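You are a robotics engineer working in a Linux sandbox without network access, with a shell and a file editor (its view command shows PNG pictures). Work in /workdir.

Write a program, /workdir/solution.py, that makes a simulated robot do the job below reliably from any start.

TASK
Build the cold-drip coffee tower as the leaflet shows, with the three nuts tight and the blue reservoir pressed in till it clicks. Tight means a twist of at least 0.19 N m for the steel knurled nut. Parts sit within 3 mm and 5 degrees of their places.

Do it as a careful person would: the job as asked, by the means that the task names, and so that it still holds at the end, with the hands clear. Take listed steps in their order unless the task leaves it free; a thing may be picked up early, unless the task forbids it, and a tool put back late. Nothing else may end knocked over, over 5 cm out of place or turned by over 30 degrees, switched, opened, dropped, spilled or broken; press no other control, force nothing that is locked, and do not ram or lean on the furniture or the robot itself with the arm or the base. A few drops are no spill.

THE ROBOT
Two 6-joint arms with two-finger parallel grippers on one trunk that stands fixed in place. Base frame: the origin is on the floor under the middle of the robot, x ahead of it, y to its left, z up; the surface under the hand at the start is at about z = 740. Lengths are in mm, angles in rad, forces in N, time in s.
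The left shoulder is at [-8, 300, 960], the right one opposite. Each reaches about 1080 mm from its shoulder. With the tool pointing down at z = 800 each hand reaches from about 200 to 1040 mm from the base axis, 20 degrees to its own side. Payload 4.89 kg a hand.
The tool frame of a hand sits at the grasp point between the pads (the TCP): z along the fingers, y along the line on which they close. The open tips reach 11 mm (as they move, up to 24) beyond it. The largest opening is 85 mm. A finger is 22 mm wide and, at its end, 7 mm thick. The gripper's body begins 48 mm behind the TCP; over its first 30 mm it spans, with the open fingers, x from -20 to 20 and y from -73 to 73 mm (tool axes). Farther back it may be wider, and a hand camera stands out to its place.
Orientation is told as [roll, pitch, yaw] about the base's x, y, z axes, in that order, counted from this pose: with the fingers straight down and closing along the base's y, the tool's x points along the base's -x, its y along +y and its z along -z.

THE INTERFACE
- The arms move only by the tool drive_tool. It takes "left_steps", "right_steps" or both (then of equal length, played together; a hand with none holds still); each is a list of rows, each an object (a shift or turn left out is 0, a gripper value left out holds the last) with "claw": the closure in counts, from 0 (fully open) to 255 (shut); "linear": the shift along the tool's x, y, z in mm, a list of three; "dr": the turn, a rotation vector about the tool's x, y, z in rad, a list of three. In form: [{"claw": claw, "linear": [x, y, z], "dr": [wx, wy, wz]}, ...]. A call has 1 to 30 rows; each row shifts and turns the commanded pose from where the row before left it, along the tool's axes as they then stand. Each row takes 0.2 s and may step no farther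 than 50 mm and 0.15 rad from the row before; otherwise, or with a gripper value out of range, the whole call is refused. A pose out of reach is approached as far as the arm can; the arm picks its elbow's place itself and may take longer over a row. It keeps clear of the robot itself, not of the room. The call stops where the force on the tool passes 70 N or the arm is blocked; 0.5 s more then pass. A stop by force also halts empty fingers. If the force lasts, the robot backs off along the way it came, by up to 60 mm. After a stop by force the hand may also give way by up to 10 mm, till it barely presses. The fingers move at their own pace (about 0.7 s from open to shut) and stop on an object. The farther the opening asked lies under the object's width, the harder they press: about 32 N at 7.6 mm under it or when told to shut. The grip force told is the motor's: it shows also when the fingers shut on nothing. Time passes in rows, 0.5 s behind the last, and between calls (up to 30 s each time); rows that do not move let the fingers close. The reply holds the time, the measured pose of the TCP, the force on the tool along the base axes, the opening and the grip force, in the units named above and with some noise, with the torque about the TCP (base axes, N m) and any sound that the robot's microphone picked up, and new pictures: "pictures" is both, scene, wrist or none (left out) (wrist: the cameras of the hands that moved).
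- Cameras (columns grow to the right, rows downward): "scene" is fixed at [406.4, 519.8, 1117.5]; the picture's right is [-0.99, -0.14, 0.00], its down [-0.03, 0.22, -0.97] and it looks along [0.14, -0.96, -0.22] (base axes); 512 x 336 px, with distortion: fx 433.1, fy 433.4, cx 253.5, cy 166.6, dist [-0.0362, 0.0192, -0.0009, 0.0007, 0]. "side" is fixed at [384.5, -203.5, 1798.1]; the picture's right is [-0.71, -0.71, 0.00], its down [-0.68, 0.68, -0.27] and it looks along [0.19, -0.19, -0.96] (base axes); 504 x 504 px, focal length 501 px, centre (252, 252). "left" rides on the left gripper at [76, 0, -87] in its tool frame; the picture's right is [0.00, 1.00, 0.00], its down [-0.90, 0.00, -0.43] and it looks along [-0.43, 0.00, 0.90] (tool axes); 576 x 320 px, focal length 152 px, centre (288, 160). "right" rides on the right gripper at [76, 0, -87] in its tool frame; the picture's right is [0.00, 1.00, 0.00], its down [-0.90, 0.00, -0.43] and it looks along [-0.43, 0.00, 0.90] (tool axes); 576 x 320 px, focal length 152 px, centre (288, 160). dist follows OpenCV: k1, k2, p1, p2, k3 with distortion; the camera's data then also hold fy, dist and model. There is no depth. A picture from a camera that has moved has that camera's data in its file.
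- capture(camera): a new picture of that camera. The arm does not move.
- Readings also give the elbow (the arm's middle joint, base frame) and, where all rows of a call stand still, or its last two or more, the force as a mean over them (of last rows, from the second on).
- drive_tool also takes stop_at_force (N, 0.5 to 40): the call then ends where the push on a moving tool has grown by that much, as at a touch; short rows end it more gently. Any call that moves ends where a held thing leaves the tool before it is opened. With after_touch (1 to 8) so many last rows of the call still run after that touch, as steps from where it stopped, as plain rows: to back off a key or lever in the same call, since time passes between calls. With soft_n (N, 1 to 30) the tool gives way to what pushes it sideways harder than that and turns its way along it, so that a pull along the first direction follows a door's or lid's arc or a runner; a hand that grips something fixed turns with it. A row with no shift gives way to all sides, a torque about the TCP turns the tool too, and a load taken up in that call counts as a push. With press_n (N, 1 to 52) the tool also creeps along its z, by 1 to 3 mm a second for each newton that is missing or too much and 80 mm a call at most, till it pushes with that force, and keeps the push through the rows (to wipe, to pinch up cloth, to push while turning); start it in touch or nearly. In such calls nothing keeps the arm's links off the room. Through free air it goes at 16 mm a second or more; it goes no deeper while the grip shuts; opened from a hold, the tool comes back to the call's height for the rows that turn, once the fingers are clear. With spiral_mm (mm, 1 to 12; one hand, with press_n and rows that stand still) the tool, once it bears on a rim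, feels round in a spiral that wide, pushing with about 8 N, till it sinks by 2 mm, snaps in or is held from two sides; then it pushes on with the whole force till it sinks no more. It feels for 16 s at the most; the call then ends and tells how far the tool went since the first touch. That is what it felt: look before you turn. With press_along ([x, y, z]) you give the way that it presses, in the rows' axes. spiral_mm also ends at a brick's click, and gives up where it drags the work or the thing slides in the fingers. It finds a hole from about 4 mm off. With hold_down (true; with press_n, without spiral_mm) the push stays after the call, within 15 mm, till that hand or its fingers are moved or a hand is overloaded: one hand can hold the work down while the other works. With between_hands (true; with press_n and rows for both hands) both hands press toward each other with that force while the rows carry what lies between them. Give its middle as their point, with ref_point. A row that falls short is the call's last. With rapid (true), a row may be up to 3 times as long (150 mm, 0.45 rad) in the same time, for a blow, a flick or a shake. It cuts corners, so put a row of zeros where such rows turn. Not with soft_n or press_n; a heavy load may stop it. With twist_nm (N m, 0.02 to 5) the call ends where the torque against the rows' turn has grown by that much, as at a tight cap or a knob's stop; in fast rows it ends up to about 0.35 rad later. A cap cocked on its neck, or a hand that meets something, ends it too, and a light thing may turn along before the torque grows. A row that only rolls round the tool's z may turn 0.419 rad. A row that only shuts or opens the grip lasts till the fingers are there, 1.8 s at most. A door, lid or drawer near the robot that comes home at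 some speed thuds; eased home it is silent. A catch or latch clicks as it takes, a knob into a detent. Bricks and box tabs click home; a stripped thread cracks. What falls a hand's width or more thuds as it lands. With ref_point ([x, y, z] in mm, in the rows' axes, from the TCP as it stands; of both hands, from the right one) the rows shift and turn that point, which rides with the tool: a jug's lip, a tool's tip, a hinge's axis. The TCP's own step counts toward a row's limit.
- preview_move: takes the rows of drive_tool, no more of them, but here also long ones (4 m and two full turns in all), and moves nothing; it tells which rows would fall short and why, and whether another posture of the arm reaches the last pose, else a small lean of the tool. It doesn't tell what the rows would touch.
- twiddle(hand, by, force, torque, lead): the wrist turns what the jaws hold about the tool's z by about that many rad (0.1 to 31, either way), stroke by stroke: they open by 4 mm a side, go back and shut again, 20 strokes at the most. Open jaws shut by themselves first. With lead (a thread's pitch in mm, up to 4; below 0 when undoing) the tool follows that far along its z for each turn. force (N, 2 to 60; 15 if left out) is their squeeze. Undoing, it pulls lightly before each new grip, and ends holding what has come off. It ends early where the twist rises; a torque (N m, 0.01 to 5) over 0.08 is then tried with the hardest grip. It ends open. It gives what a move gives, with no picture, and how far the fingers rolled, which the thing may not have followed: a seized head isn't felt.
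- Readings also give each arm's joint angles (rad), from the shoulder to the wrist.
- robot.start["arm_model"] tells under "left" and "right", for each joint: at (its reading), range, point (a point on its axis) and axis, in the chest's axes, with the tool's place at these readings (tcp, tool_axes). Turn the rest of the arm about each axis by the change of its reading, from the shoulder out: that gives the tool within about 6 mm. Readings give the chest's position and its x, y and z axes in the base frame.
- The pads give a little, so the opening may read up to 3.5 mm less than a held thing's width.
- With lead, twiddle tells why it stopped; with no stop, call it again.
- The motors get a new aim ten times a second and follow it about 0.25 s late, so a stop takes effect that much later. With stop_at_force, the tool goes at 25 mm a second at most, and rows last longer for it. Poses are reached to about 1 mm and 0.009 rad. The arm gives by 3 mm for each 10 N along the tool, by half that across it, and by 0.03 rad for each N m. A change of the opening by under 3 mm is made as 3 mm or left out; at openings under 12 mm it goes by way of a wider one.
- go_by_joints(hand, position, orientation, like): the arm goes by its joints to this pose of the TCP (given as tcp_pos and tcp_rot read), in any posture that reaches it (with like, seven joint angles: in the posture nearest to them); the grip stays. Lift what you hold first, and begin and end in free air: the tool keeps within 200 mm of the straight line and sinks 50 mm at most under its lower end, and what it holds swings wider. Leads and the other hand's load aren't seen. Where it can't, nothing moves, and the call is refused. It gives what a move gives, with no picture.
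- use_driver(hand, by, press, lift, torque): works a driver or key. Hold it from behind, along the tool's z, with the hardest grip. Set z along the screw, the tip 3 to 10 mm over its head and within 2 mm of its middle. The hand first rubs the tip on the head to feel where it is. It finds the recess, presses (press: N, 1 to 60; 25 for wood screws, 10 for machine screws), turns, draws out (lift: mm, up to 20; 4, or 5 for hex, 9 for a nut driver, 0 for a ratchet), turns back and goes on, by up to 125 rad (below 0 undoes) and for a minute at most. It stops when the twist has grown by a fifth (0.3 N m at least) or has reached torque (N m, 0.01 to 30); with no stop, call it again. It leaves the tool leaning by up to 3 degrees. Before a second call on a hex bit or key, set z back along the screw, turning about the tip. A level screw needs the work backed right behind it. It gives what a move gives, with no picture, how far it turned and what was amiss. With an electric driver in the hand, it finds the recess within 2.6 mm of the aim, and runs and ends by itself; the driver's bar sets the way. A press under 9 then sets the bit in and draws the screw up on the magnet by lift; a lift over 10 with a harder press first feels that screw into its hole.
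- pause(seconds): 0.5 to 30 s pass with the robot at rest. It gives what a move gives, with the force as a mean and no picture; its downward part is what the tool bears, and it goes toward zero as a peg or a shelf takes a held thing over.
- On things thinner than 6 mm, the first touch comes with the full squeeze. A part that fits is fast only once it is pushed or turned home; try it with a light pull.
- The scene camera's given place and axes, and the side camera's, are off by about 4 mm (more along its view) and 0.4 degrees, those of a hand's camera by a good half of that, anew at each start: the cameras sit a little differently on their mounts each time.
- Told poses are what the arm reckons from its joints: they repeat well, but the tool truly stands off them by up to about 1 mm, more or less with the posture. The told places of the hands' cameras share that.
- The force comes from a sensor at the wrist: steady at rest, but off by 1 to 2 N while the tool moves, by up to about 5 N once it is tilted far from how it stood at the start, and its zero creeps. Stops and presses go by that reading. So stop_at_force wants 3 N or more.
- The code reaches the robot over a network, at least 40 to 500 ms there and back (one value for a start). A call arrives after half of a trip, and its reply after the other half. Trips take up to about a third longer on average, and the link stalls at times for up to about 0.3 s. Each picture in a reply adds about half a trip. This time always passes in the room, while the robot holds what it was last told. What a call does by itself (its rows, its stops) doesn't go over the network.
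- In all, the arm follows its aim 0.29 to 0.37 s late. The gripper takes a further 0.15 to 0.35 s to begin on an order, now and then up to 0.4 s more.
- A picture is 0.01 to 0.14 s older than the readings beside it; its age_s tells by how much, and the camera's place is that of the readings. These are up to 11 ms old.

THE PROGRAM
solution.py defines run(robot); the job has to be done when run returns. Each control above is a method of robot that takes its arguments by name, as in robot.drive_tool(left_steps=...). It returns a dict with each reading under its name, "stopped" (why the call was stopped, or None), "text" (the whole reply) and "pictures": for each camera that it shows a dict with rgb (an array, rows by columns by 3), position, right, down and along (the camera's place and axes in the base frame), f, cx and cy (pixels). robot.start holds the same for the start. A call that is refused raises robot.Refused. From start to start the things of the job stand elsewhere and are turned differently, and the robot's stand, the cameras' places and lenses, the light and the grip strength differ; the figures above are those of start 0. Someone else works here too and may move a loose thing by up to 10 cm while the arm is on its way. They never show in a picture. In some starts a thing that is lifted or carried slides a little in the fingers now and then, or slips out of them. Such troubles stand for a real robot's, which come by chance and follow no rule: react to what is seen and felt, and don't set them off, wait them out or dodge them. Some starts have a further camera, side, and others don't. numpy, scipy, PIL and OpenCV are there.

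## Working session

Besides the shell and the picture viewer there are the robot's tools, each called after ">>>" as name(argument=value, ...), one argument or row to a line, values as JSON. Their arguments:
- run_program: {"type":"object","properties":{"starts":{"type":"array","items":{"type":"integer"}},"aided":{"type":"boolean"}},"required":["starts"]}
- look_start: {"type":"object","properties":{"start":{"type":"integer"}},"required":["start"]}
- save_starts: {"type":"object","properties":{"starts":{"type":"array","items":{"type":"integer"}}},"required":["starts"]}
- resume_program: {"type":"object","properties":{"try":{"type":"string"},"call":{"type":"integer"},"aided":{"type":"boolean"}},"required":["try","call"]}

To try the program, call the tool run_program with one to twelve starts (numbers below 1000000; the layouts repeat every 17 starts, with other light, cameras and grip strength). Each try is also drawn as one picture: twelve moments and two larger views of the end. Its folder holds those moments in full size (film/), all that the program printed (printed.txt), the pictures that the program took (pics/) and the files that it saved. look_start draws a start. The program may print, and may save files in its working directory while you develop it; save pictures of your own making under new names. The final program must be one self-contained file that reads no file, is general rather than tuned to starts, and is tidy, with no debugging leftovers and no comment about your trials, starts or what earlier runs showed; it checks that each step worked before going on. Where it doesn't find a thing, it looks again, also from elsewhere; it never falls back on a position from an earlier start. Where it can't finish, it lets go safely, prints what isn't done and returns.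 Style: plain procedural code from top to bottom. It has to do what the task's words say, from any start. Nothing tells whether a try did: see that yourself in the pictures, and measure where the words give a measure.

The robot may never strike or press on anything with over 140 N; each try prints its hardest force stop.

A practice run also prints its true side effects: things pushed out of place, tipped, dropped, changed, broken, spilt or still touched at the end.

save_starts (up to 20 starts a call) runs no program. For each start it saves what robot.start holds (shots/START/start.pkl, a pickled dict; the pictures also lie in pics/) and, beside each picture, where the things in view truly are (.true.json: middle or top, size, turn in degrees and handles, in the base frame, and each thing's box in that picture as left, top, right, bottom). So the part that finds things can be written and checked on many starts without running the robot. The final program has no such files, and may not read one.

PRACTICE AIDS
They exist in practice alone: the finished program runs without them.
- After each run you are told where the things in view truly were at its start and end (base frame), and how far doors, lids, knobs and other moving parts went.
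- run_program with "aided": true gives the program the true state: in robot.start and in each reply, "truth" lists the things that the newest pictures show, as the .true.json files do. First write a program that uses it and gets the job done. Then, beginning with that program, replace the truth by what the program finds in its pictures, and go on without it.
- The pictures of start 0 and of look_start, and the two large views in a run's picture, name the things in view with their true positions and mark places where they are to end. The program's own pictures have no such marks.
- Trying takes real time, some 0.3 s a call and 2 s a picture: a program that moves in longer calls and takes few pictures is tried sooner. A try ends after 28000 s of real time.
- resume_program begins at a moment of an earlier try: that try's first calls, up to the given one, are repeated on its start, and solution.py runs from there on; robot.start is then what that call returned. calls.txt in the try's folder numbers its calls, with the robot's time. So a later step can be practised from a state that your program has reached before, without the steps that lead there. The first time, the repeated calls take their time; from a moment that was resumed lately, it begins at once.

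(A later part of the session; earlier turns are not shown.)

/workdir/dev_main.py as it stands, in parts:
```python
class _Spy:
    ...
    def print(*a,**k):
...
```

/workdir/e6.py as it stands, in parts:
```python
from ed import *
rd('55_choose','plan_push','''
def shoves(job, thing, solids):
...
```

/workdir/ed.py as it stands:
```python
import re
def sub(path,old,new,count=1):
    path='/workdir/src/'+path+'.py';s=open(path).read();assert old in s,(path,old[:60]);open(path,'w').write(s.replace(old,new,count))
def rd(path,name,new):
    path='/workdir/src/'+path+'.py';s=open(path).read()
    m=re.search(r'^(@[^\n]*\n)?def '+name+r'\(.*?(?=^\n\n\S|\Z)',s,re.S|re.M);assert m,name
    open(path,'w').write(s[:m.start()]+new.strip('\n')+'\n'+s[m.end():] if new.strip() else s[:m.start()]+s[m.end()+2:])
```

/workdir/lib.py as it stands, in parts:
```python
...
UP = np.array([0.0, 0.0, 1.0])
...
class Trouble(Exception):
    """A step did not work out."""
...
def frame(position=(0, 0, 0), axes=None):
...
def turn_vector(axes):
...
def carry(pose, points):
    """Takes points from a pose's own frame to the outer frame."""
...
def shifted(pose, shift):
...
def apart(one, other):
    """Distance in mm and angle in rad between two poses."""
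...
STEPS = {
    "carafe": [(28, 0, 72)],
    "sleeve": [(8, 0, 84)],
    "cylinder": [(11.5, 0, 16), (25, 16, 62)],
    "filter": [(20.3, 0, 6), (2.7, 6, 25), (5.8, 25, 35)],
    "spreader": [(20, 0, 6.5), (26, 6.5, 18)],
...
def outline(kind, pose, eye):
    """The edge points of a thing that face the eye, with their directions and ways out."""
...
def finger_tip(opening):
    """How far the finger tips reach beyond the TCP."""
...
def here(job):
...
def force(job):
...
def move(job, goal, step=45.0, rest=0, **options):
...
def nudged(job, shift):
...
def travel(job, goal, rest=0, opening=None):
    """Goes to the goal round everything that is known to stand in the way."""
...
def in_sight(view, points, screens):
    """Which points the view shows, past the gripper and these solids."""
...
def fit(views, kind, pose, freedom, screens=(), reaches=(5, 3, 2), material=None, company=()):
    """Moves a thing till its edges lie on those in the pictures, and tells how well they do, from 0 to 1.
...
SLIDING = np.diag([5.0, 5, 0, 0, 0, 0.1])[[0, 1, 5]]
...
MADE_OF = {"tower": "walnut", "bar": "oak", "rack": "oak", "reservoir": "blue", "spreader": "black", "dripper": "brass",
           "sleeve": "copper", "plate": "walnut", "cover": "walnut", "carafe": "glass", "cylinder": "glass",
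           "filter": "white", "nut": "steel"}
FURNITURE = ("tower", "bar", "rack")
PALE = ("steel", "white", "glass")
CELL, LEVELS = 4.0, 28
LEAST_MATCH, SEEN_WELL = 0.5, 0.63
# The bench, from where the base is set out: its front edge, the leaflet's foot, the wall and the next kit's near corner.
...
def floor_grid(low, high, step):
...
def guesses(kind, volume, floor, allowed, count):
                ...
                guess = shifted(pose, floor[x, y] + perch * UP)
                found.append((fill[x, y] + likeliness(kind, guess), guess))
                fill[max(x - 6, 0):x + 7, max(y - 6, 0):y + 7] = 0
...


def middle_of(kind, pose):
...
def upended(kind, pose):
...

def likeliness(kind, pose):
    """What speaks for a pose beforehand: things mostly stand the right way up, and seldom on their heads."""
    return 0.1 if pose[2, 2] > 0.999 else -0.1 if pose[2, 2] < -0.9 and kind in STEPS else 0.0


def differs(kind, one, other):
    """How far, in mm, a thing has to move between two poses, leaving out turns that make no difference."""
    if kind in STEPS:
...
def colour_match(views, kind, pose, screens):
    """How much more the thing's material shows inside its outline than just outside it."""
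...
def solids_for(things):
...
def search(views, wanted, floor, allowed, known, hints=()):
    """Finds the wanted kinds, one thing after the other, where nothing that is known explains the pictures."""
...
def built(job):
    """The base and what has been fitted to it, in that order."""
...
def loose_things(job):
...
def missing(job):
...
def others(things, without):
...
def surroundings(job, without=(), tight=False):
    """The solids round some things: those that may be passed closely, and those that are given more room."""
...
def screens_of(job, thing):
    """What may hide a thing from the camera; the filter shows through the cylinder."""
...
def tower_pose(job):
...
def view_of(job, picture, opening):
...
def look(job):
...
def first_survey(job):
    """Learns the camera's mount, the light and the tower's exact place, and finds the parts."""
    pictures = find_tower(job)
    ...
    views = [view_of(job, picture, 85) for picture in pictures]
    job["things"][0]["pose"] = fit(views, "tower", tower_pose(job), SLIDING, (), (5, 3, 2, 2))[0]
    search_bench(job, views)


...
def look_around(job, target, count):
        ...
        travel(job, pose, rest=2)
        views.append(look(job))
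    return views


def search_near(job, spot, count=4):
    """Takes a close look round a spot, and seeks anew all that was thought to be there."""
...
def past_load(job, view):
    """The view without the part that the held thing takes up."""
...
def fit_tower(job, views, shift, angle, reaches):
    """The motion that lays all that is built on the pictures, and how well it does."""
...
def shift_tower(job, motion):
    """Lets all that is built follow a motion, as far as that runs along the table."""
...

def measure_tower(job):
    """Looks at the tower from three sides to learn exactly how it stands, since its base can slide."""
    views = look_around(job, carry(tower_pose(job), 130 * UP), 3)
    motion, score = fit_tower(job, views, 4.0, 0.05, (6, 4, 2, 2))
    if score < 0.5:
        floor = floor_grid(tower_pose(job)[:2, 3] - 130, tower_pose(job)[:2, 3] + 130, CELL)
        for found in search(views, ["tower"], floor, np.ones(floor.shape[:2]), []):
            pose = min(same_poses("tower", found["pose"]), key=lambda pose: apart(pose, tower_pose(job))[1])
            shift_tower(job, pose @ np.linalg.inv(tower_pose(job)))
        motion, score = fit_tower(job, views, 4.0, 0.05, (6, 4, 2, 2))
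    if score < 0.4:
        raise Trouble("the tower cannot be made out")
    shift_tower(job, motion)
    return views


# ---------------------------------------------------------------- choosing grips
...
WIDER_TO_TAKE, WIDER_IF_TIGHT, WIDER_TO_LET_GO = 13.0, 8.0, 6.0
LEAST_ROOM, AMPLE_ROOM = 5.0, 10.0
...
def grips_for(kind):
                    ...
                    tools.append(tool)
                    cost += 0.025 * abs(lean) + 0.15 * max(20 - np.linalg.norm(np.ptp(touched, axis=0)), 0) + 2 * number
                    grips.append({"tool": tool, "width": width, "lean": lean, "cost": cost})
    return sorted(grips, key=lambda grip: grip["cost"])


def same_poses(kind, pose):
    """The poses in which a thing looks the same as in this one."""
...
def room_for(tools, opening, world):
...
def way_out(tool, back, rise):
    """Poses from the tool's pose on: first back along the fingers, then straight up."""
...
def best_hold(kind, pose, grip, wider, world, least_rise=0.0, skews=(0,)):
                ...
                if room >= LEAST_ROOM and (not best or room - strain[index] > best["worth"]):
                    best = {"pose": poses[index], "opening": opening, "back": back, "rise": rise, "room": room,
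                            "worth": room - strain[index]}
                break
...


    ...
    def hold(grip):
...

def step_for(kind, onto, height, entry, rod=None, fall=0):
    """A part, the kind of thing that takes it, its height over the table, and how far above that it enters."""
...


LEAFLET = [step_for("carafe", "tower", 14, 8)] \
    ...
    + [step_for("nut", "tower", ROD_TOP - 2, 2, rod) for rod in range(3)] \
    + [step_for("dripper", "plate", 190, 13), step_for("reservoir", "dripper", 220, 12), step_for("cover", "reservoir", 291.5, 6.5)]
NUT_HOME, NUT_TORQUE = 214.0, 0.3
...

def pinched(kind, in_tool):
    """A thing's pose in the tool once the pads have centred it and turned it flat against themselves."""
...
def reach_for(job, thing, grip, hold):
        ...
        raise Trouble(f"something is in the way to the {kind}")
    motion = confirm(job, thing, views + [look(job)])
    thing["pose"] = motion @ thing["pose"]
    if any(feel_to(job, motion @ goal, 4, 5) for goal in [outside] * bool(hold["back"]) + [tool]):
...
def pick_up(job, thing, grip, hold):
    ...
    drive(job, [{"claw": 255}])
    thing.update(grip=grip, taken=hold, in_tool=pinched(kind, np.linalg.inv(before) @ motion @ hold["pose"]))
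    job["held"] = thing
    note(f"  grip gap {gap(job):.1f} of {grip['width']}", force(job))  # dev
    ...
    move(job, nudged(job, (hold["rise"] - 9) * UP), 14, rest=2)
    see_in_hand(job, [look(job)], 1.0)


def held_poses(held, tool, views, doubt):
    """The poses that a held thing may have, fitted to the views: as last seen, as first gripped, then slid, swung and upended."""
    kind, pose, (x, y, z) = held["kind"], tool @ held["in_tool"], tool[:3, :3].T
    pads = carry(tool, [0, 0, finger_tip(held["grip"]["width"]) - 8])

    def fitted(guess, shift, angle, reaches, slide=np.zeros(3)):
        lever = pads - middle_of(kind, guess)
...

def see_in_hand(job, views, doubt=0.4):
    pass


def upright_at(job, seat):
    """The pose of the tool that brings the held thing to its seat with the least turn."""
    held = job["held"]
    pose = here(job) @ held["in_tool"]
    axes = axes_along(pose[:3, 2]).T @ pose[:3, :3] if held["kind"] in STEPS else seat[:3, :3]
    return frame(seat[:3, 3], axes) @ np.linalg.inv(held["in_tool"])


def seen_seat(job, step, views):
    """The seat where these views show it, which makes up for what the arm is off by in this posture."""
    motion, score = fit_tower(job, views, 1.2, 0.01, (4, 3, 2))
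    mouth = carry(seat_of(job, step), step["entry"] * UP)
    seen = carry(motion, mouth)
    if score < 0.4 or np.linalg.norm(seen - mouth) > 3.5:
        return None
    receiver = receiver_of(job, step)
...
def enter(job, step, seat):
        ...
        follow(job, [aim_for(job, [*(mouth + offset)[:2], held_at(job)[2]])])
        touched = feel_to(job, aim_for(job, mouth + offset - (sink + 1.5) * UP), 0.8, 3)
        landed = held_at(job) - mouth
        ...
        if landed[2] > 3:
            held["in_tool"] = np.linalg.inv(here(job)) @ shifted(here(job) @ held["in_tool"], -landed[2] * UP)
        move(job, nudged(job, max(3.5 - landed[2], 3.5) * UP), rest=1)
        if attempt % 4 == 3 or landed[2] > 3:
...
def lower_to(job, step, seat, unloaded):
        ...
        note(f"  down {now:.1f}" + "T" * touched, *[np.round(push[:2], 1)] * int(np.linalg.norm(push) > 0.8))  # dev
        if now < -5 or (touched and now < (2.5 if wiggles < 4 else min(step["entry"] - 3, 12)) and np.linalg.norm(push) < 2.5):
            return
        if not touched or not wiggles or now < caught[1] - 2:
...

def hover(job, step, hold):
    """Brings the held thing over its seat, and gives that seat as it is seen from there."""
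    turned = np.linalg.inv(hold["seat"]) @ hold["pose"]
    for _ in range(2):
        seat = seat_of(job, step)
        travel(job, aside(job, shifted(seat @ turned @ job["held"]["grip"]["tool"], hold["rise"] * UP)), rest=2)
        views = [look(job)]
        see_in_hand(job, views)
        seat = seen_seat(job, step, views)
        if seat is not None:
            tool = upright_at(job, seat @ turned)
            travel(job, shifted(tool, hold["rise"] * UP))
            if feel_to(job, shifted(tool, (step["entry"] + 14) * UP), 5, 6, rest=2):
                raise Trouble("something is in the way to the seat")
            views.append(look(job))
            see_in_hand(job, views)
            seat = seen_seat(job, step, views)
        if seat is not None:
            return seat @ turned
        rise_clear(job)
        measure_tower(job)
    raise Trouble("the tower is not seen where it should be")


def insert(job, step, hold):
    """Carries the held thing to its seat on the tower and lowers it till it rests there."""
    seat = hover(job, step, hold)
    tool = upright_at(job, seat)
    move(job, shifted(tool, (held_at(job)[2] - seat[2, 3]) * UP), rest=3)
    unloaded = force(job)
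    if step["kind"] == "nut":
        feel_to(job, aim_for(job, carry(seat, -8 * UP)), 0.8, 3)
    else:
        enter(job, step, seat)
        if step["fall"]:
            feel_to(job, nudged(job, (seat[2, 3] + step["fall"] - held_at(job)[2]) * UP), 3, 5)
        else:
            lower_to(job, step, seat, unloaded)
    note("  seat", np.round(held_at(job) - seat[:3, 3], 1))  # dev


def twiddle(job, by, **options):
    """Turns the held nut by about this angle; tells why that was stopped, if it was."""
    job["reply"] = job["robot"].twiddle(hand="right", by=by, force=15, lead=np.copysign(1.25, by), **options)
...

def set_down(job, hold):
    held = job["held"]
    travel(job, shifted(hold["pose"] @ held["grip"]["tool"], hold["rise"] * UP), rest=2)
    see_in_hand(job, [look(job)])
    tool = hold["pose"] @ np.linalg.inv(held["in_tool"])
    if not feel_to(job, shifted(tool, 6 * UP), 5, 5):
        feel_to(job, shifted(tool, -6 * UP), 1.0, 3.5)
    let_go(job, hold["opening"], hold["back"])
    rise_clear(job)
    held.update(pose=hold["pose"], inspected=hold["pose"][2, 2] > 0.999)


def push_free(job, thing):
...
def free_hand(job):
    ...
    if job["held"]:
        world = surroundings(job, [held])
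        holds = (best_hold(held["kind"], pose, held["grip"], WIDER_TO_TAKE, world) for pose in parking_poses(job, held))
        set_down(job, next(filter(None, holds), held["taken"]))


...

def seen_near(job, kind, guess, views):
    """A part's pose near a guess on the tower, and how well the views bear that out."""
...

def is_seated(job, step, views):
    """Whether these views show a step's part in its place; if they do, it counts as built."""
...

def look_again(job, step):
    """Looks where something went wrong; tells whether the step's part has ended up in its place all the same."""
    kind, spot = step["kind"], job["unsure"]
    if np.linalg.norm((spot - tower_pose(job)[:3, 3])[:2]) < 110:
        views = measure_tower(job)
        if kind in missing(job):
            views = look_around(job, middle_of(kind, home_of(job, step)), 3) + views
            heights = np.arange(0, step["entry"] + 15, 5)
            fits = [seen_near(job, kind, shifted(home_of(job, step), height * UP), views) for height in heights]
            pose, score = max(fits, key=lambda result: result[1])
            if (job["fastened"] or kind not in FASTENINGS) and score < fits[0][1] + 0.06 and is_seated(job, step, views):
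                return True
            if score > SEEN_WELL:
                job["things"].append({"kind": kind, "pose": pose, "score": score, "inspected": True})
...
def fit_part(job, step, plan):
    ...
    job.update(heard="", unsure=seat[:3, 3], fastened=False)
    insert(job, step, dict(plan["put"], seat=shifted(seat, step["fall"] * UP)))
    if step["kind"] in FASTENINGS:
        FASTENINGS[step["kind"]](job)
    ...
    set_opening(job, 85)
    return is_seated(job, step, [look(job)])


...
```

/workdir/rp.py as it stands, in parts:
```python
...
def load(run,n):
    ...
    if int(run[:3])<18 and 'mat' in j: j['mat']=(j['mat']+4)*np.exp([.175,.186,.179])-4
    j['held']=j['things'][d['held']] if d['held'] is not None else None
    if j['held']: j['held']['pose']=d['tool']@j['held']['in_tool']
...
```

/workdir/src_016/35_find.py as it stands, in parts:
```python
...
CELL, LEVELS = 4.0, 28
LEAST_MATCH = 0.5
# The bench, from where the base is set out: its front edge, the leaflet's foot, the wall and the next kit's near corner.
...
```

```bash
cd /workdir && python3 - <<'E'
from ed import *
rd('35_find','likeliness','''
def likeliness(kind, pose):
    """What speaks for a pose beforehand: things mostly stand the right way up, and tall ones seldom on their heads."""
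    if pose[2, 2] < -0.9 and kind in STEPS:
        return 0.07 if kind in SQUAT and pose[2, 2] < -0.999 else -0.1
    return 0.1 if pose[2, 2] > 0.999 else 0.0
''')
sub('35_find','PALE = ("steel", "white", "glass")\n','PALE = ("steel", "white", "glass")\nSQUAT = ("nut", "spreader")\n')
sub('60_act','def pinched(','''def check_way_up(job, thing, views):
    """A squat part looks much the same either way up, so that is checked from close by."""
    kind, pose = thing["kind"], thing["pose"]
    if kind in SQUAT and abs(pose[2, 2]) > 0.999:
        fits = [fit(views, kind, guess, SLIDING, screens_of(job, thing), (4, 3, 2)) for guess in (pose, upended(kind, pose))]
        best, _ = max(fits, key=lambda result: result[1] - 0.04 * (result[0][2, 2] > 0))
        note("  way up", round(pose[2, 2]), [round(score, 2) for _, score in fits])  # dev
        if best[2, 2] * pose[2, 2] < 0:
            thing["pose"], job["unsure"] = best, None
            raise Trouble(f"the {kind} stands the other way up")


def pinched(''')
sub('60_act','''    motion = confirm(job, thing, views + [look(job)])
''','''    views.append(look(job))
    check_way_up(job, thing, views)
    motion = confirm(job, thing, views)
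''')
sub('60_act','''    thing.update(grip=grip, taken=hold, in_tool=pinched(kind, np.linalg.inv(before) @ motion @ hold["pose"]))
''','''    in_tool = pinched(kind, np.linalg.inv(before) @ motion @ hold["pose"])
    thing.update(grip=grip, taken=dict(hold, tool=before), gripped=in_tool, in_tool=in_tool)
''')
sub('60_act','see_in_hand(job, [look(job)], 1.0)','see_in_hand(job, [look(job)], 1.0)')
sub('60_act','''    pads = carry(tool, [0, 0, finger_tip(held["grip"]["width"]) - 8])

    def fitted''','''    pads = between_pads(held, tool)

    def fitted''')
sub('60_act','def held_poses(','''def between_pads(held, tool):
    return carry(tool, [0, 0, finger_tip(held["grip"]["width"]) - 8])


def held_poses(''')
rd('60_act','see_in_hand','''
def see_in_hand(job, views, doubt=0.4):
    """Corrects how the held thing sits between the fingers. The farther a pose is from a known one, the more must speak for it."""
    check_grip(job)
    held, tool = job["held"], here(job)
    kind, pads, views = held["kind"], between_pads(held, tool), [dict(view, pose=tool @ job["mount"]) for view in views]
    poses, scores = zip(*held_poses(held, tool, views, doubt))
    if MADE_OF[kind] not in PALE:
        scores = [score + 0.3 * colour_match(views, kind, pose, []) for pose, score in zip(poses, scores)]
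    shown = np.array([in_sight(views[-1], outline(kind, pose, views[-1]["pose"][:3, 3])[0], []).sum() for pose in poses])
    evidence = shown * (np.array(scores) - 0.55 * max(scores)) / (shown[0] + 30)
    for index, pose in enumerate(poses[2:], 2):
        changes = [apart(frame(pads), pose @ np.linalg.inv(known) @ frame(pads)) for known in poses[:2]]
        evidence[index] -= 0.04 + min(0.0015 * min(distance, 30) + 0.25 * min(angle, 0.35) for distance, angle in changes)
    evidence[1] -= 0.02
    best = np.argmax(evidence)
    note(f"  in hand {scores[0]:.2f}", np.round(poses[0][:3, 3] - (tool @ held["in_tool"])[:3, 3], 1), *[f"-> #{best} +{evidence[best] - evidence[0]:.2f} {np.round(poses[best][:3, 3] - poses[0][:3, 3], 1)} a{apart(poses[best], poses[0])[1]:.2f}"] * int(best > 0))  # dev
    held["in_tool"] = np.linalg.inv(tool) @ poses[best]
''')
rd('60_act','upright_at','''
def tool_for(job, pose):
    """The pose of the tool that brings the held thing to this pose, as it now sits in the fingers."""
    held = job["held"]
    tool = pose @ np.linalg.inv(held["in_tool"])
    room = room_for(way_out(tool, 0, 60), held["grip"]["width"] + WIDER_TO_LET_GO, surroundings(job, [held], True))
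    if room.min() < LEAST_ROOM - 2:
        raise Trouble(f"the {held['kind']} has shifted so that the hand has no room")
    return tool
''')
sub('60_act','''            held["in_tool"] = np.linalg.inv(here(job)) @ shifted(here(job) @ held["in_tool"], -landed[2] * UP)
''','''            felt = np.linalg.inv(here(job)) @ shifted(here(job) @ held["in_tool"], -landed[2] * UP)
            held.update(gripped=felt, in_tool=felt)
''')
sub('60_act','(sink + 1.5) * UP), 0.8, 3)','(sink + 1.5) * UP), 0.8, step["poke"])')
sub('60_act','''        if now < -5 or (touched and now < (2.5 if wiggles < 4 else min(step["entry"] - 3, 12)) and np.linalg.norm(push) < 2.5):
''','''        near_enough = 2.5 if wiggles < 4 else 40 if step["kind"] == "sleeve" else min(step["entry"] - 3, 12)
        if now < -5 or (touched and now < near_enough and np.linalg.norm(push) < 2.5):
''')
rd('60_act','hover','''
def hover(job, step, hold):
    """Brings the held thing over its seat, and gives the pose in which it is to be let go, as that is seen from there."""
    placing = frame(step["fall"] * UP) @ hold["turned"]
    for _ in range(2):
        travel(job, aside(job, shifted(tool_for(job, seat_of(job, step) @ placing), hold["rise"] * UP)), rest=2)
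        views = [look(job)]
        see_in_hand(job, views)
        seat = seen_seat(job, step, views)
        if seat is not None:
            tool = tool_for(job, seat @ placing)
            travel(job, shifted(tool, hold["rise"] * UP))
            if feel_to(job, shifted(tool, (step["entry"] - step["fall"] + 14) * UP), 5, 6, rest=2):
                raise Trouble("something is in the way to the seat")
            views.append(look(job))
            see_in_hand(job, views)
            seat = seen_seat(job, step, views)
        if seat is not None:
            return seat @ placing
        rise_clear(job)
        measure_tower(job)
    raise Trouble("the tower is not seen where it should be")
''')
rd('60_act','insert','''
def insert(job, step, hold):
    """Carries the held thing to its seat on the tower and lowers it till it rests there."""
    goal = hover(job, step, hold)
    seat, tool = shifted(goal, -step["fall"] * UP), tool_for(job, goal)
    if step["kind"] == "nut" and tool[2, 2] > -0.995:
        raise Trouble("the nut is askew in the fingers")
    move(job, shifted(tool, (held_at(job)[2] - goal[2, 3]) * UP), rest=3)
    unloaded = force(job)
    if step["kind"] == "nut":
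        feel_to(job, aim_for(job, carry(seat, -8 * UP)), 0.8, 3)
    else:
        enter(job, step, seat)
        if step["fall"]:
            feel_to(job, nudged(job, (goal[2, 3] - held_at(job)[2]) * UP), 3, 5)
        else:
            lower_to(job, step, seat, unloaded)
    note("  seat", np.round(held_at(job) - seat[:3, 3], 1))  # dev
''')
sub('50_plan','''                    best = {"pose": poses[index], "opening": opening, "back": back, "rise": rise, "room": room,
                            "worth": room - strain[index]}''','''                    best = {"pose": poses[index], "turned": np.linalg.inv(pose) @ poses[index], "opening": opening,
                            "back": back, "rise": rise, "room": room, "worth": room - strain[index]}''')
sub('50_plan','''                    cost += 0.025 * abs(lean) + 0.15 * max(20 - np.linalg.norm(np.ptp(touched, axis=0)), 0) + 2 * number
''','''                    end_on = np.exp(-((lean + 38) / 18) ** 2)  # the camera looks along the thing and cannot see it slide
                    cost += 0.025 * abs(lean) + 0.15 * max(20 - np.linalg.norm(np.ptp(touched, axis=0)), 0) + 2 * number + 2.5 * end_on
''')
rd('55_choose','step_for','''
def step_for(kind, onto, height, entry, rod=None, fall=0, poke=3):
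    """A part, the kind of thing that takes it, its height over the table, and how far above that it enters.

    It may go on one of the rods, be let go a little above its seat, or need a firmer poke (N) to enter."""
    return {"kind": kind, "onto": onto, "height": height, "entry": entry, "rod": rod, "fall": fall, "poke": poke}
''')
sub('55_choose','''    + [step_for("dripper", "plate", 190, 13), step_for("reservoir", "dripper", 220, 12), step_for("cover", "reservoir", 291.5, 6.5)]''','''    + [step_for("dripper", "plate", 190, 13), step_for("reservoir", "dripper", 220, 12, poke=10),
       step_for("cover", "reservoir", 291.5, 6.5)]''')
rd('70_run','set_down','''
def set_down(job, hold):
    held = job["held"]
    travel(job, shifted(hold["pose"] @ np.linalg.inv(held["in_tool"]), hold["rise"] * UP), rest=2)
    see_in_hand(job, [look(job)])
    tool = tool_for(job, hold["pose"])
    if not feel_to(job, shifted(tool, 6 * UP), 5, 5):
        feel_to(job, shifted(tool, -6 * UP), 1.0, 3.5)
    let_go(job, hold["opening"], hold["back"])
    rise_clear(job)
    held.update(pose=hold["pose"], inspected=hold["pose"][2, 2] > 0.999)
''')
sub('70_run','''        world = surroundings(job, [held])
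        holds = (best_hold(held["kind"], pose, held["grip"], WIDER_TO_TAKE, world) for pose in parking_poses(job, held))
        set_down(job, next(filter(None, holds), held["taken"]))
''','''        world, grip = surroundings(job, [held]), dict(held["grip"], tool=np.linalg.inv(held["in_tool"]))
        holds = (best_hold(held["kind"], pose, grip, WIDER_TO_TAKE, world) for pose in parking_poses(job, held))
        set_down(job, next(filter(None, holds), dict(held["taken"], pose=held["taken"]["tool"] @ held["in_tool"])))
''')
sub('70_run','''    insert(job, step, dict(plan["put"], seat=shifted(seat, step["fall"] * UP)))
''','''    insert(job, step, plan["put"])
''')
E
./mk; cat tseat.py; ./lg 017_start4 16 16 2500
```

```text
from rp import *
import re
for run in sys.argv[1:]:
    txt=open(f'runs/{run}/log.txt').read().split('== step ')[1:]
    for i,t in enumerate(txt):
        m=re.findall(r'pic (\d+)\n  tower (\S+).*\n  seated (\S+)',t)
        if not m: continue
        n=int(m[-1][0]);d=load(run,n);job=d['job'];th=job['things'][-1];v=d['view']
        mo,sc=L.fit_tower(job,[v],1.5,.01,(4,3,2));F=np.diag([1,1,1.5,.03,.03,.005]);S=L.screens_of(job,th)
        def rate(v,g,S):
            p,s=L.fit([v],th['kind'],g,F,S,(4,3,2));return f"{s:.2f}/{L.colour_match([v],th['kind'],p,S):.2f} d{L.differs(th['kind'],p,g):.1f}"
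        a=rate(v,mo@th['pose'],S);up=rate(v,L.shifted(mo@th['pose'],6*L.UP),S)
        e=load(run,n-2);b=rate(L.past_load(e['job'],e['view']),th['pose'],S)
        print(i,th['kind'][:3],'tw',m[-1][1],f'{sc:.2f}','| there',a,'| +6',up,'| absent',b)

# 16 call 570 p132 p133 p134 p135;search bar1.24 rac0.99 cov1.22 res0.88t31 [];reservoir final -30 10/10 [729 -100 744] tilt 31 t=1676 p136; cf .53 .79 .68 [-.3 .8 0] [-2.3 .1 5.8];!! reservoir: the reservoir is not where it was p137 p138 p139 p140;search bar1.24 rac0.99 cov1.22 res0.94t31 [];reservoir final -30 10/10 [729 -101 744] tilt 31 t=1710 p141; cf .51 .74 .69 [0 .6 .1] [-2.4 1.8 6.2];!! reservoir: the reservoir is not where it was p142 p143 p144 p145;search bar1.24 rac0.99 cov1.22 res0.95t147 [];reservoir park 90 10/10 [682 -102 821] tilt 147 t=1742 p146; cf .70 .72 .78 [-.3 -.6 -.9] p147; cf .64 .67 .76 [-.1 .1 -1.3]; grip gap 55.6 of 56 [.71 1.78 1.19] p148; ih .84 .84 [.1 .2 -.2] p149; ih .75 .77 [0 -.1 -0]; opened 69.6 [.06 -.04 .27] p150 p151 p152 p153;search bar1.24 rac0.99 cov1.22 res1.04t90 [];reservoir final -70 10/10 [476 -360 768] tilt 90 t=1819 p154; cf .71 .70 .80 [.3 -.1 .1] p155; cf .66 .66 .83 [0 -.3 .3]; grip gap 54.8 of 56 [.1 .56 .3] p156; ih .84 .83 [.5 .1 -.7] p157; ih .86 .86 [-.1 0 0]; tw .72 [.8 .3 -.1] [.002 .002 -.003]; receiver .00 [0 0 0] p158; ih .89 .90 [-.1 0 -0]; tw .68 [-.6 -.5 -.3] [0 .004 0]; receiver .00 [0 0 0];[.7 0 -2.5];[-.2 .2 -2.3];[-1.3 -.8 -1.4];[1.6 .1 -1.6] p159; ih .90 .91 [0 0 0];[-1.3 .3 -1.3];[.4 -.8 -2.3];[.5 1.1 -1];[-2.2 .2 -.5] p160; ih .90 .91 [0 0 -0];[2 0 -2.1];[2.3 -1.7 -1];[-.3 1.1 -1.4];[2.4 1.5 -1.1] p161; ih .90 .90 [0 0 -0];[-2.7 -1.2 -0];[-.4 -1.5 -1.1];[3.9 -.5 .2];[-2.9 1.8 .1] p162; ih .89 .90 [0 0 0];[-3.7 -.5 -.1];[1.4 -1.9 -1];[-.6 1.5 .1];[4.5 1.7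 .1] p163; ih .89 .89 [0 0 0];[1.2 1.1 -1.1];[-1.7 -2 -.1];[-4.3 1.1 .1];[5.8 .4 .1] p164; ih .91 .91 [0 0 0];!! reservoir: the reservoir finds no way in p165; ih .86 .88 [-.2 0 -0]; opened 69.1 [.26 -.45 .98] p166 p167 p168 p169 p170 p171 p172 p173 p174;search bar1.25 rac1.18 res1.16t90 cov1.19 [] p175 p176 p177; tw .58 [-.7 .2 .3] [.001 .004 -.003] p178 p179 p180 p181;search bar1.25 rac1.18 res1.16t90 cov1.19 [] p182 p183 p184 p185;search bar1.25 rac1.18 cov1.19 res1.09t90 [];reservoir final 30 10/10 [388 -357 768] tilt 90 t=2086 p186; cf .77 .78 .76 [.8 -.5 -.2] p187; cf .68 .69 .80 [.7 0 -.3]; grip gap 56.4 of 56 [.18 -.68 1.1] p188; ih 1.02 1.03 [-.5 .1 -.4] p189; ih .95 .98 [.1 0 -.4]; tw .70 [-.5 .3 1] [0 .001 .003]; receiver .75 [-.1 .4 -.1] p190; ih .99 1.00 [.2 .1 -.1]; tw .69 [.1 0 1.1] [0 -.001 .002]; receiver .75 [0 .2 -.1];[.4 .3 -3.1];[-1 -.1 -1.6];[1.2 -.3 -6.2];d.4T; seat [1.2 .1 .4]; press [530.5 -195.3 1004.4] None [
```

```bash
cd /workdir && cat > tseat.py <<'E'
from rp import *
import re,collections
R=collections.defaultdict(list)
for run in sys.argv[1:]:
    txt=open(f'runs/{run}/log.txt').read().split('== step ')[1:]
    for i,t in enumerate(txt):
        m=re.findall(r'  opened[^\n]*\n(?:  feel[^\n]*\n)*  pic (\d+)\n  tower (\S+).*\n  seen',t)
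        if not m: continue
        n=int(m[-1][0]);d=load(run,n);job=d['job'];v=d['view'];st=L.LEAFLET[i];k=st['kind'];home=L.home_of(job,st)
        th=dict(kind=k,pose=home,placed=True);S=L.screens_of(job,th);F=np.diag([1,1,1.5,.03,.03,.005])
        job['things'].append(th);mo,sc=L.fit_tower(job,[v],1.5,.01,(4,3,2));job['things'].pop()
        def rate(v,g,S):
            p,s=L.fit([v],k,g,F,S,(4,3,2));return s+.5*L.colour_match([v],k,p,S),L.differs(k,p,g)
        a,da=rate(v,mo@home,S);up,_=rate(v,L.shifted(mo@home,8*L.UP),S)
        e=load(run,n-2);b,db=rate(L.past_load(e['job'],e['view']),home,S)
        R[k].append((run[2:]+f':{i}',sc,a,da,up,b,db))
for k,r in R.items():
    A=np.array([x[1:] for x in r]);q=lambda x:np.round(np.percentile(x,[0,5,50,95,100]),2)
    print(k,len(r),'tw',q(A[:,0]),'there',q(A[:,1]),'ratio',q(A[:,1]/A[:,0]),'d',q(A[:,2])[2:],'absent ratio',q(A[:,4]/A[:,0]*(A[:,5]<3.5))[2:])
    print('    worst',[(x[0],*np.round(x[1:4],2).tolist()) for x in sorted(r,key=lambda x:x[2]/x[1])[:3]])
E
time python3 tseat.py $(ls runs | grep -E '^01[67]') | sed 's/_start/s/g; s/  */ /g'
```

```text
carafe 11 tw [0.55 0.56 0.7 0.77 0.77] there [0.92 0.92 0.98 1.02 1.03] ratio [1.29 1.29 1.46 1.73 1.77] d [0.98 1.25 1.33] absent ratio [0.66 0.72 0.72]
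 worst [('7s1:0', 0.74, 0.95, 0.75), ('7s4:0', 0.77, 0.99, 0.87), ('7s11:0', 0.77, 1.01, 0.71)]
sleeve 53 tw [0.45 0.52 0.64 0.73 0.8 ] there [0.6 0.81 1.06 1.2 1.29] ratio [0.75 1.35 1.67 1.86 1.93] d [0.78 1.37 2.29] absent ratio [0.57 0.79 0.95]
 worst [('7s1:1', 0.8, 0.6, 0.84), ('7s4:10', 0.69, 0.88, 0.53), ('7s14:9', 0.67, 0.9, 0.27)]
plate 17 tw [0.51 0.54 0.64 0.73 0.74] there [0.59 0.71 0.93 0.98 0.98] ratio [1.14 1.17 1.38 1.59 1.6 ] d [0.7 1.54 1.8 ] absent ratio [0.32 0.44 0.56]
 worst [('7s2:4', 0.51, 0.59, 1.8), ('7s14:4', 0.66, 0.78, 0.94), ('7s10:4', 0.65, 0.78, 1.08)]
cylinder 8 tw [0.59 0.6 0.65 0.72 0.72] there [0.75 0.78 0.92 0.95 0.96] ratio [1.17 1.21 1.34 1.52 1.55] d [0.86 1.18 1.21] absent ratio [0.27 0.36 0.39]
 worst [('7s11:5', 0.72, 0.85, 0.81), ('7s6:5', 0.59, 0.75, 0.33), ('7s1:5', 0.71, 0.93, 0.52)]
filter 8 tw [0.57 0.59 0.65 0.7 0.71] there [0.6 0.62 0.72 0.81 0.81] ratio [1.04 1.04 1.09 1.22 1.28] d [0.9 1.41 1.46] absent ratio [0.73 0.76 0.76]
 worst [('7s5:6', 0.62, 0.65, 0.68), ('7s6:6', 0.57, 0.6, 1.32), ('7s14:6', 0.66, 0.7, 0.53)]
spreader 7 tw [0.62 0.63 0.65 0.71 0.72] there [1.06 1.08 1.18 1.23 1.23] ratio [1.64 1.64 1.78 1.93 1.94] d [0.97 1.39 1.41] absent ratio [0.5 0.58 0.6 ]
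 worst [('7s4:7', 0.7, 1.15, 0.97), ('7s11:7', 0.72, 1.18, 1.41), ('7s0:7', 0.64, 1.06, 1.33)]
nut 18 tw [0.59 0.62 0.68 0.73 0.74] there [0.93 0.96 1.01 1.1 1.12] ratio [1.34 1.34 1.48 1.73 1.85] d [0.69 1.07 1.11] absent ratio [0.73 0.88 0.96]
 worst [('7s4:14', 0.74, 0.99, 0.59), ('7s1:13', 0.72, 0.97, 0.25), ('7s1:12', 0.73, 1.0, 0.5)]
dripper 6 tw [0.64 0.64 0.68 0.71 0.71] there [1.04 1.05 1.08 1.11 1.11] ratio [1.45 1.47 1.59 1.72 1.73] d [0.59 0.97 1.08] absent ratio [0.37 0.46 0.46]
 worst [('7s4:15', 0.71, 1.04, 0.52), ('7s14:15', 0.71, 1.09, 0.53), ('7s1:15', 0.69, 1.09, 0.61)]
reservoir 6 tw [0.59 0.61 0.7 0.84 0.87] there [0.98 1. 1.09 1.21 1.23] ratio [1.42 1.43 1.5 1.77 1.81] d [0.84 1.8 1.91] absent ratio [0.42 0.6 0.63]
 worst [('7s0:16', 0.87, 1.23, 0.36), ('7s14:16', 0.67, 0.98, 0.77), ('7s10:16', 0.72, 1.07, 0.88)]
cover 6 tw [0.62 0.62 0.66 0.69 0.7 ] there [1.06 1.06 1.11 1.17 1.18] ratio [1.57 1.57 1.68 1.81 1.81] d [1.18 1.7 1.74] absent ratio [0.37 0.49 0.5 ]
 worst [('7s14:17', 0.67, 1.06, 1.74), ('7s1:17', 0.7, 1.1, 1.04), ('7s10:17', 0.68, 1.08, 1.07)]
real	0m42.137s
user	0m40.219s
sys	0m1.477s
```

```bash
cd /workdir && cat > ttow.py <<'E'
from rp import *
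import re
rng=np.random.default_rng(0)
for run in sys.argv[1:]:
    txt=open(f'runs/{run}/log.txt').read();n=int(re.search(r'pic (\d+)',txt).group(1))
    j=load(run,n)['job'];V=[L.view_of(j,pickle.load(open(f'runs/{run}/p{i:03d}.pkl','rb'))['pic'],85) for i in range(min(n,15))]
    ref=L.fit(V,'tower',L.tower_pose(j),L.SLIDING,(),(5,3,2,2))[1]
    m=re.findall(r'pic (\d+)\n  in hand[^\n]*\n  tower (\S+)',txt);sc=np.array([float(b) for a,b in m]);bad=[]
    for a,b in m[::4]:
        d=load(run,int(a));jj=d['job'];an=rng.uniform(0,6.3);L.shift_tower(jj,L.frame(rng.uniform(8,25)*np.array([np.cos(an),np.sin(an),0])))
        bad.append(L.fit_tower(jj,[d['view']],1.2,.01,(4,3,2))[1])
    if len(sc): print(run[2:],f'ref {ref:.2f} hover',np.percentile(sc,[0,50,100]).round(2),'displaced',np.percentile(bad,[0,50,100]).round(2))
E
time python3 ttow.py $(ls runs | grep -E '^01[67]') | sed 's/_start/s/g; s/  */ /g'
```

```text
6s12 ref 0.67 hover [0.56 0.64 0.73] displaced [0.17 0.25 0.64]
6s7 ref 0.68 hover [0.58 0.63 0.72] displaced [0.18 0.23 0.55]
6s9 ref 0.60 hover [0.42 0.6 0.72] displaced [0.19 0.27 0.38]
7s0 ref 0.63 hover [0.59 0.64 0.8 ] displaced [0.19 0.28 0.34]
7s1 ref 0.68 hover [0.64 0.68 0.81] displaced [0.15 0.29 0.34]
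7s10 ref 0.66 hover [0.62 0.66 0.78] displaced [0.2 0.25 0.38]
7s11 ref 0.70 hover [0.67 0.7 0.77] displaced [0.12 0.26 0.61]Traceback (most recent call last):
  File "/workdir/ttow.py", line 5, in <module>
    txt=open(f'runs/{run}/log.txt').read();n=int(re.search(r'pic (\d+)',txt).group(1))
                                                 ^^^^^^^^^^^^^^^^^^^^^^^^^^^^^^^^^
AttributeError: 'NoneType' object has no attribute 'group'

real	0m23.914s
user	0m22.717s
sys	0m0.723s
```

```bash
cd /workdir && python3 ttow.py 017_start{14,2,3,4,5,6,8} | sed 's/_start/s/g; s/  */ /g'; ./lg 017_start2 4 4 900; ./lg 017_start6 6 6 1100
```

```text
7s14 ref 0.68 hover [0.6 0.67 0.78] displaced [0.13 0.3 0.68]
7s2 ref 0.53 hover [0.53 0.56 0.6 ] displaced [0.23 0.23 0.3 ]
7s3 ref 0.51 hover [0.52 0.54 0.57] displaced [0.17 0.17 0.27]
7s4 ref 0.69 hover [0.66 0.7 0.77] displaced [0.21 0.34 0.41]
7s5 ref 0.60 hover [0.58 0.62 0.77] displaced [0.18 0.27 0.34]
7s6 ref 0.57 hover [0.53 0.57 0.65] displaced [0.11 0.2 0.32]
7s8 ref 0.52 hover [0.48 0.51 0.62] displaced [0.15 0.2 0.25]

# 4 call 178 p36 p37 p38; tw .55 [-.1 .7 -.3] [.001 .004 -.005];plate final -15 10/10 [888 -419 740] tilt 0 t=377 p39; cf .71 .72 .79 [.7 -.1 -.1] p40; cf .60 .61 .73 [.6 -.1 -.1]; grip gap 28.0 of 28.0 [.79 1.21 .39];!! plate: S 8 : the held thing left the tool p41 p42 p43 p44;search bar1.06 rac0.88 res0.97t90 spr1.00 dri1.05t90 sle1.08 sle0.97 sle0.97 pla1.03 cov0.98 cyl0.91 fil0.86 nut0.94 nut0.84 nut0.75 pla1.04 [];plate final 30 6/10 [865 -384 740] tilt 0 t=422 p45; cf .66 .67 .78 [-.5 -.1 -.5] p46; cf .65 .63 .77 [-.6 -.4 -.6]; grip gap 28.0 of 28.0 [2.63 1.89 -1.41] p47; ih .81 .81 [.4 0 -.3] p48; ih .72 .72 [-.1 0 .1]; tw .55 [-.6 .5 -.3] [0 .001 .005] p49; ih .76 .76 [-.2 0 .1]; tw .54 [.1 -.5 -1.1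] [.001 .003 -.006];[.1 -.3 -6.1];d89.2;d64.5;d39.0;d14.6 [-.5 .6];d3.2 [-.2 1];d.9T; seat [-.5 .1 .9]; opened 34.0 [1.08 1.73 -.44] p50; tw .32 [.5 -.1 -.3] [0 0 -.003]; seen .55 .52 


# 6 call 235;filter final 0 10/5 [485 -235 740] tilt 0 t=463 p51; cf .54 .54 .59 [.1 -.1 -0] p52; cf .53 .54 .59 [-.2 -.1 -.1]; grip gap 11.5 of 11.6 [.05 .11 .28] p53; ih .56 .55 [-.1 0 -0] p54; ih .49 .49 [-.1 .1 -0]; tw .53 [-.1 .1 .1] [0 -.001 .002]; receiver .63 [.2 -.1 0] p55; ih .51 .51 [0 0 0]; tw .55 [.1 -.3 -.3] [-.001 0 0]; receiver .67 [.3 -.3 -.2];[.2 -.1 -5.8]; seat [.2 -.4 8.2]; opened 17.7 [-.21 -.42 .04] p56; tw .57 [.2 -.1 -.5] [-.001 -.001 -.001]; seen .47 .27 [-.3 -.4 .3] 1.3 p57 p58 p59; tw .47 [-.4 .1 -.3] [-.002 .002 -.002]; tw .47 [-.4 .1 -.3] [-.002 .002 -.002] p60 p61 p62; seen .31 .17 [.3 -.6 -.7] 1.0; seen .22 .16 [-.2 -.4 -1.4] 1.7; seen .18 .11 [-.2 -.6 -.7] .9; seen .17 .08 [-.6 0 .8] 1.2; seen .17 .10 [-1 .7 .4] 1.3; seen .16 .07 [-.7 .3 .4] .9; seen .17 .06 [-.3 .5 .5] .7; seen .19 .07 [.9 .4 0] 1.1; seen .17 .07 [.4 .2 -.6] 1.1; seen .14 .03 [.6 0 -.5] .9; seen .15 -.01 [.9 .3 -.7] 1.1; seen .17 -.02 [0 -.4 .1] .5; tw .48 [0 -.1 -.9] [-.002 0 -.001]; seen .31 .17 [.3 -.8 .2] 1.0 p63 p64 p65 p66;search bar1.12 rac0.90 res0.95t79 spr1.02 dri1.22 sle1.0
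```

```bash
cd /workdir && python3 - <<'E'
from ed import *
sub('45_look','''    job["things"][0]["pose"] = fit(views, "tower", tower_pose(job), SLIDING, (), (5, 3, 2, 2))[0]
''','''    job["things"][0]["pose"], job["sharpness"] = fit(views, "tower", tower_pose(job), SLIDING, (), (5, 3, 2, 2))
    note("sharpness", round(job["sharpness"], 2))  # dev
''')
sub('45_look','''"""Learns the camera's mount, the light and the tower's exact place, and finds the parts."""''','''"""Learns the camera's mount and sharpness, the light and the tower's exact place, and finds the parts."""''')
rd('45_look','measure_tower','''
def measure_tower(job):
    """Looks at the tower from three sides to learn exactly how it stands, since its base can slide."""
    views = look_around(job, carry(tower_pose(job), 130 * UP), 3)
    motion, score = fit_tower(job, views, 4.0, 0.05, (6, 4, 2, 2))
    if score < 0.7 * job["sharpness"]:
        floor = floor_grid(tower_pose(job)[:2, 3] - 130, tower_pose(job)[:2, 3] + 130, CELL)
        for found in search(views, ["tower"], floor, np.ones(floor.shape[:2]), []):
            pose = min(same_poses("tower", found["pose"]), key=lambda pose: apart(pose, tower_pose(job))[1])
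            other = fit_tower(job, views, 4.0, 0.05, (6, 4, 2, 2), pose @ np.linalg.inv(tower_pose(job)))
            motion, score = max((motion, score), other, key=lambda result: result[1])
    if score < 0.45 * job["sharpness"]:
        raise Trouble("the tower cannot be made out")
    shift_tower(job, motion)
    return views
''')
rd('45_look','fit_tower','''
def fit_tower(job, views, shift, angle, reaches, moved=frame()):
    """The motion that lays all that is built on the pictures, and how well it does."""
    base, *parts = [dict(thing, pose=moved @ thing["pose"]) for thing in built(job)]
    stack = [thing for thing in parts if thing["kind"] in ("plate", "sleeve")]
    freedom, screens = np.diag([shift, shift, 0.7, 0.003, 0.003, angle]), solids_for(others(parts, stack) + loose_things(job))
    pose, score = fit([past_load(job, view) for view in views], "tower", base["pose"], freedom, screens, reaches, company=stack)
    note(f"  tower {score:.2f}", np.round(pose[:3, 3] - base["pose"][:3, 3], 1), np.round(turn_vector(pose[:3, :3] @ base["pose"][:3, :3].T), 3))  # dev
    return pose @ np.linalg.inv(tower_pose(job)), score
''')
sub('60_act','if score < 0.4 or np.linalg.norm(seen - mouth) > 3.5:','if score < 0.65 * job["sharpness"] or np.linalg.norm(seen - mouth) > 3.5:')
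rd('70_run','seen_near','')
rd('70_run','is_seated','''
def seek_on_tower(job, step, views):
    """Seeks a step's part at its place and above it; gives it as a fitted thing or a loose one, or else None.

    It has to show about as well as the tower does, or somewhat less if it was felt to sit or lies behind glass."""
    kind, home = step["kind"], home_of(job, step)
    part, screens = {"kind": kind, "pose": home, "placed": True}, screens_of(job, {"kind": kind})
    motion, tower_score = max((fit_tower(dict(job, things=job["things"] + added), views, 1.5, 0.01, (4, 3, 2))
                               for added in ([part], [])), key=lambda result: result[1])
    fits = []
    for height in np.arange(0, step["entry"] + 15, 6):
        guess = shifted(motion @ home, height * UP)
        pose, score = fit(views, kind, guess, np.diag([1, 1, 1.5, 0.03, 0.03, 0.005]), screens, (4, 3, 2))
        fits.append((pose, score + 0.5 * colour_match(views, kind, pose, screens)))
    pose, score = max(fits, key=lambda result: result[1] + 0.06 * (result is fits[0]))
    note(f"  seen {fits[0][1]:.2f} rest {max(s for _, s in fits[1:]):.2f}", np.round(pose[:3, 3] - (motion @ home)[:3, 3], 1), round(differs(kind, pose, motion @ home), 1))  # dev
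    yardstick = max(tower_score, 0.6 * job["sharpness"])
    if differs(kind, pose, motion @ home) < 3.5 and (job["fastened"] or kind not in FASTENINGS):
        if score < yardstick * (0.7 if job["fastened"] else 0.8 if kind == "filter" else 1.0):
            return None
        shift_tower(job, motion)
        note("  seated", true_offset(job, dict(part, pose=home_of(job, step))))  # dev
        return dict(part, pose=home_of(job, step))
    return {"kind": kind, "pose": pose, "score": score, "inspected": True} if score > 1.1 * yardstick else None
''')
rd('70_run','look_again','''
def look_again(job, step):
    """Looks where something went wrong; tells whether the step's part has ended up in its place all the same."""
    kind, spot = step["kind"], job["unsure"]
    if np.linalg.norm((spot - tower_pose(job)[:3, 3])[:2]) < 110:
        views = measure_tower(job)
        part = kind in missing(job) and seek_on_tower(job, step, views + look_around(job, middle_of(kind, home_of(job, step)), 3))
        if part:
            job["things"].append(part)
            return "placed" in part
    search_near(job, spot)
    return False
''')
sub('70_run','''    return is_seated(job, step, [look(job)])
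''','''    part = seek_on_tower(job, step, [look(job)]) or {}
    job["things"] += [part] * ("placed" in part)
    return "placed" in part
''')
sub('35_find','LEAST_MATCH, SEEN_WELL = 0.5, 0.63','LEAST_MATCH = 0.5')
E
./mk dev_main.py && grep -n "SEEN_WELL\|upright_at\|is_seated" lib.py; sed -i "s/    j\['held'\]=j/    j.setdefault('sharpness',.6);j['held']=j/" rp.py; cat tsim.py par.sh | head -80
```

```text
from viz import *
import time
from lib import *
def layout(s):
    F=pickle.load(open(f'data/found{s}.pkl','rb'));th=[dict(kind=k,pose=p,score=1) for k,p in F];th[0]['placed']=True
    return {'things':th,'home':th[0]['pose'][:3,3].copy(),'held':None}
def place(job,step,x):
    forget(job,[x]);x.update(placed=True,pose=shifted(seat_of(job,step),(214-step['height'])*UP*(step['kind']=='nut')));job['things'].append(x)
def solve(job,step,most=5):
    txt=''
    for _ in range(most):
        try: x,p,final=choose_move(job,step)
        except Trouble as e: return False,txt+' NONE'
        if p is None:
            try: a,b=plan_push(job,x)
            except Trouble: return False,txt+' NONE'
            w=unit(b[:3,3]-a[:3,3]);txt+=f" PUSH{np.degrees(np.arctan2(w[1],w[0])):.0f}/{np.degrees(np.arccos(-a[2,2])):.0f}"
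            ends=carry(x['pose'],np.outer([0,STEPS[x['kind']][-1][2]],UP)) if x['kind'] in STEPS else None
            if x['kind']=='sleeve':
                ends=ends[np.argsort(ends@w)];ax=unit(ends[1]-ends[0]);near=ends[0]+45*w;d=near-ends[1];t=d@ax+np.sqrt(max(84**2-(d@d-(d@ax)**2),0))
                x['pose']=frame(near,axes_along(ends[1]+t*ax-near))
            else: x['pose']=shifted(x['pose'],40*w)
            continue
        txt+=f" {x['kind'][:3]}{'' if final else '>P'+('L' if p['put']['pose'][2,2]<.9 else '')} {p['grip']['lean']}:{p['take']['room']:.0f}/{p['put']['room']:.0f}"+('t' if p['take']['opening']-p['grip']['width']<9 else '')
        if final: place(job,step,x);return True,txt
        x['pose']=p['put']['pose']
    return False,txt+' LOOP'
if __name__=='__main__':
  for s in map(int,sys.argv[1:]):
    job=layout(s);out='';t0=time.time()
    for step in LEAFLET:
        t=time.time();ok,txt=solve(job,step)
        if not ok or '>' in txt or 't' in txt.split(':')[-1] or time.time()-t>15 or int(txt.split(':')[-1].split('/')[0])<7: out+=' |'+txt+f' ({time.time()-t:.0f}s)'*(time.time()-t>15)+('' if ok else ' '+step['kind'].upper())
        if not ok: place(job,step,next(x for x in loose_parts(job) if x['kind']==step['kind']))
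    print(s,f'{time.time()-t0:.0f}s',out,flush=True)
#!/bin/bash
# usage: par.sh script.py a b c d ...   (splits args over 2 procs)
export OMP_NUM_THREADS=1 OPENBLAS_NUM_THREADS=1; S=$1; shift; A=(); B=(); i=0
for x in "$@"; do if ((i++%2)); then B+=($x); else A+=($x); fi; done
python3 $S ${A[@]} > /tmp/o1 2>&1 & python3 $S ${B[@]} > /tmp/o2 2>&1; wait; cat /tmp/o1 /tmp/o2
```

```bash
cd /workdir && time ./par.sh tsim.py $(seq 0 16)
```

```text
0 19s  | res>PL 70:10/10 pla 0:10/10 | nut>P 30:9/9 nut 0:10/10
2 27s  | spr>P 30:8/8 spr 0:10/7 | nut>P 15:10/10 nut 0:10/10 | nut>P 30:9/9 nut 0:10/10 | res>PL 110:10/10 dri 15:10/10
4 30s  | cyl>P 30:10/10 cyl 0:10/10 | fil>P 15:10/10 fil 0:10/5 | nut>P 15:10/10 nut 0:10/10 | res>PL -130:10/10 res 70:10/10
6 20s  | spr>P 30:8/8 spr 0:10/7 | res>PL 90:9/10 pla 0:10/10 | nut>P 38:8/8 nut 0:10/10
8 14s 
10 18s  | nut>P 30:9/9 nut 0:10/10 | res>PL 110:10/10 nut>P 30:9/9 nut 0:10/10
12 19s  | spr>P 30:8/8 spr 0:10/7 | nut>P 30:7/9 nut 0:10/10
14 22s  | fil>P 30:10/10 fil 0:10/5 | res>PL 90:10/10 pla 0:10/10 | nut>P 15:10/10 nut 0:10/10 | nut>P 15:10/10 nut 0:10/10
16 19s  | car>P 15:10/10 car 0:10/7 | nut>P 30:9/9 nut 0:10/10
1 27s  | fil>P 30:10/10 fil 0:10/5 | res>PL 56:10/10 pla 0:10/10 | nut>P 15:10/10 nut 0:10/10
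3 21s  | spr>P 30:8/8 spr 0:10/7 | res>PL 46:10/10 pla 0:10/10 | nut>P 15:10/10 nut 0:10/10
5 22s  | spr>P 30:8/8 spr 0:10/7 | nut 0:6/10 | res>PL 110:9/10 res 46:10/10
7 19s  | spr>P 30:8/8 spr 0:10/7
9 28s  | spr>P 30:8/8 spr 0:10/7 | nut>P 15:10/10 nut 0:10/10 | nut>P 30:9/9 nut 0:10/10
11 21s  | cyl>P 30:10/10 cyl 0:10/10 | res>PL 46:10/10 pla 0:10/10 | nut>P 30:9/9 nut 0:10/10
13 57s  | car>P 30:10/10 car 0:9/7 | fil>P 15:10/10 fil 0:10/5 | dri>PL 30:10/9 nut>P 30:9/9 nut 0:10/10 | NONE (30s) NUT
15 18s  | spr>P 30:7/8 spr 0:10/7 | nut>P 30:9/9 nut 0:10/10
real	3m31.826s
user	6m31.563s
sys	0m4.067s
```

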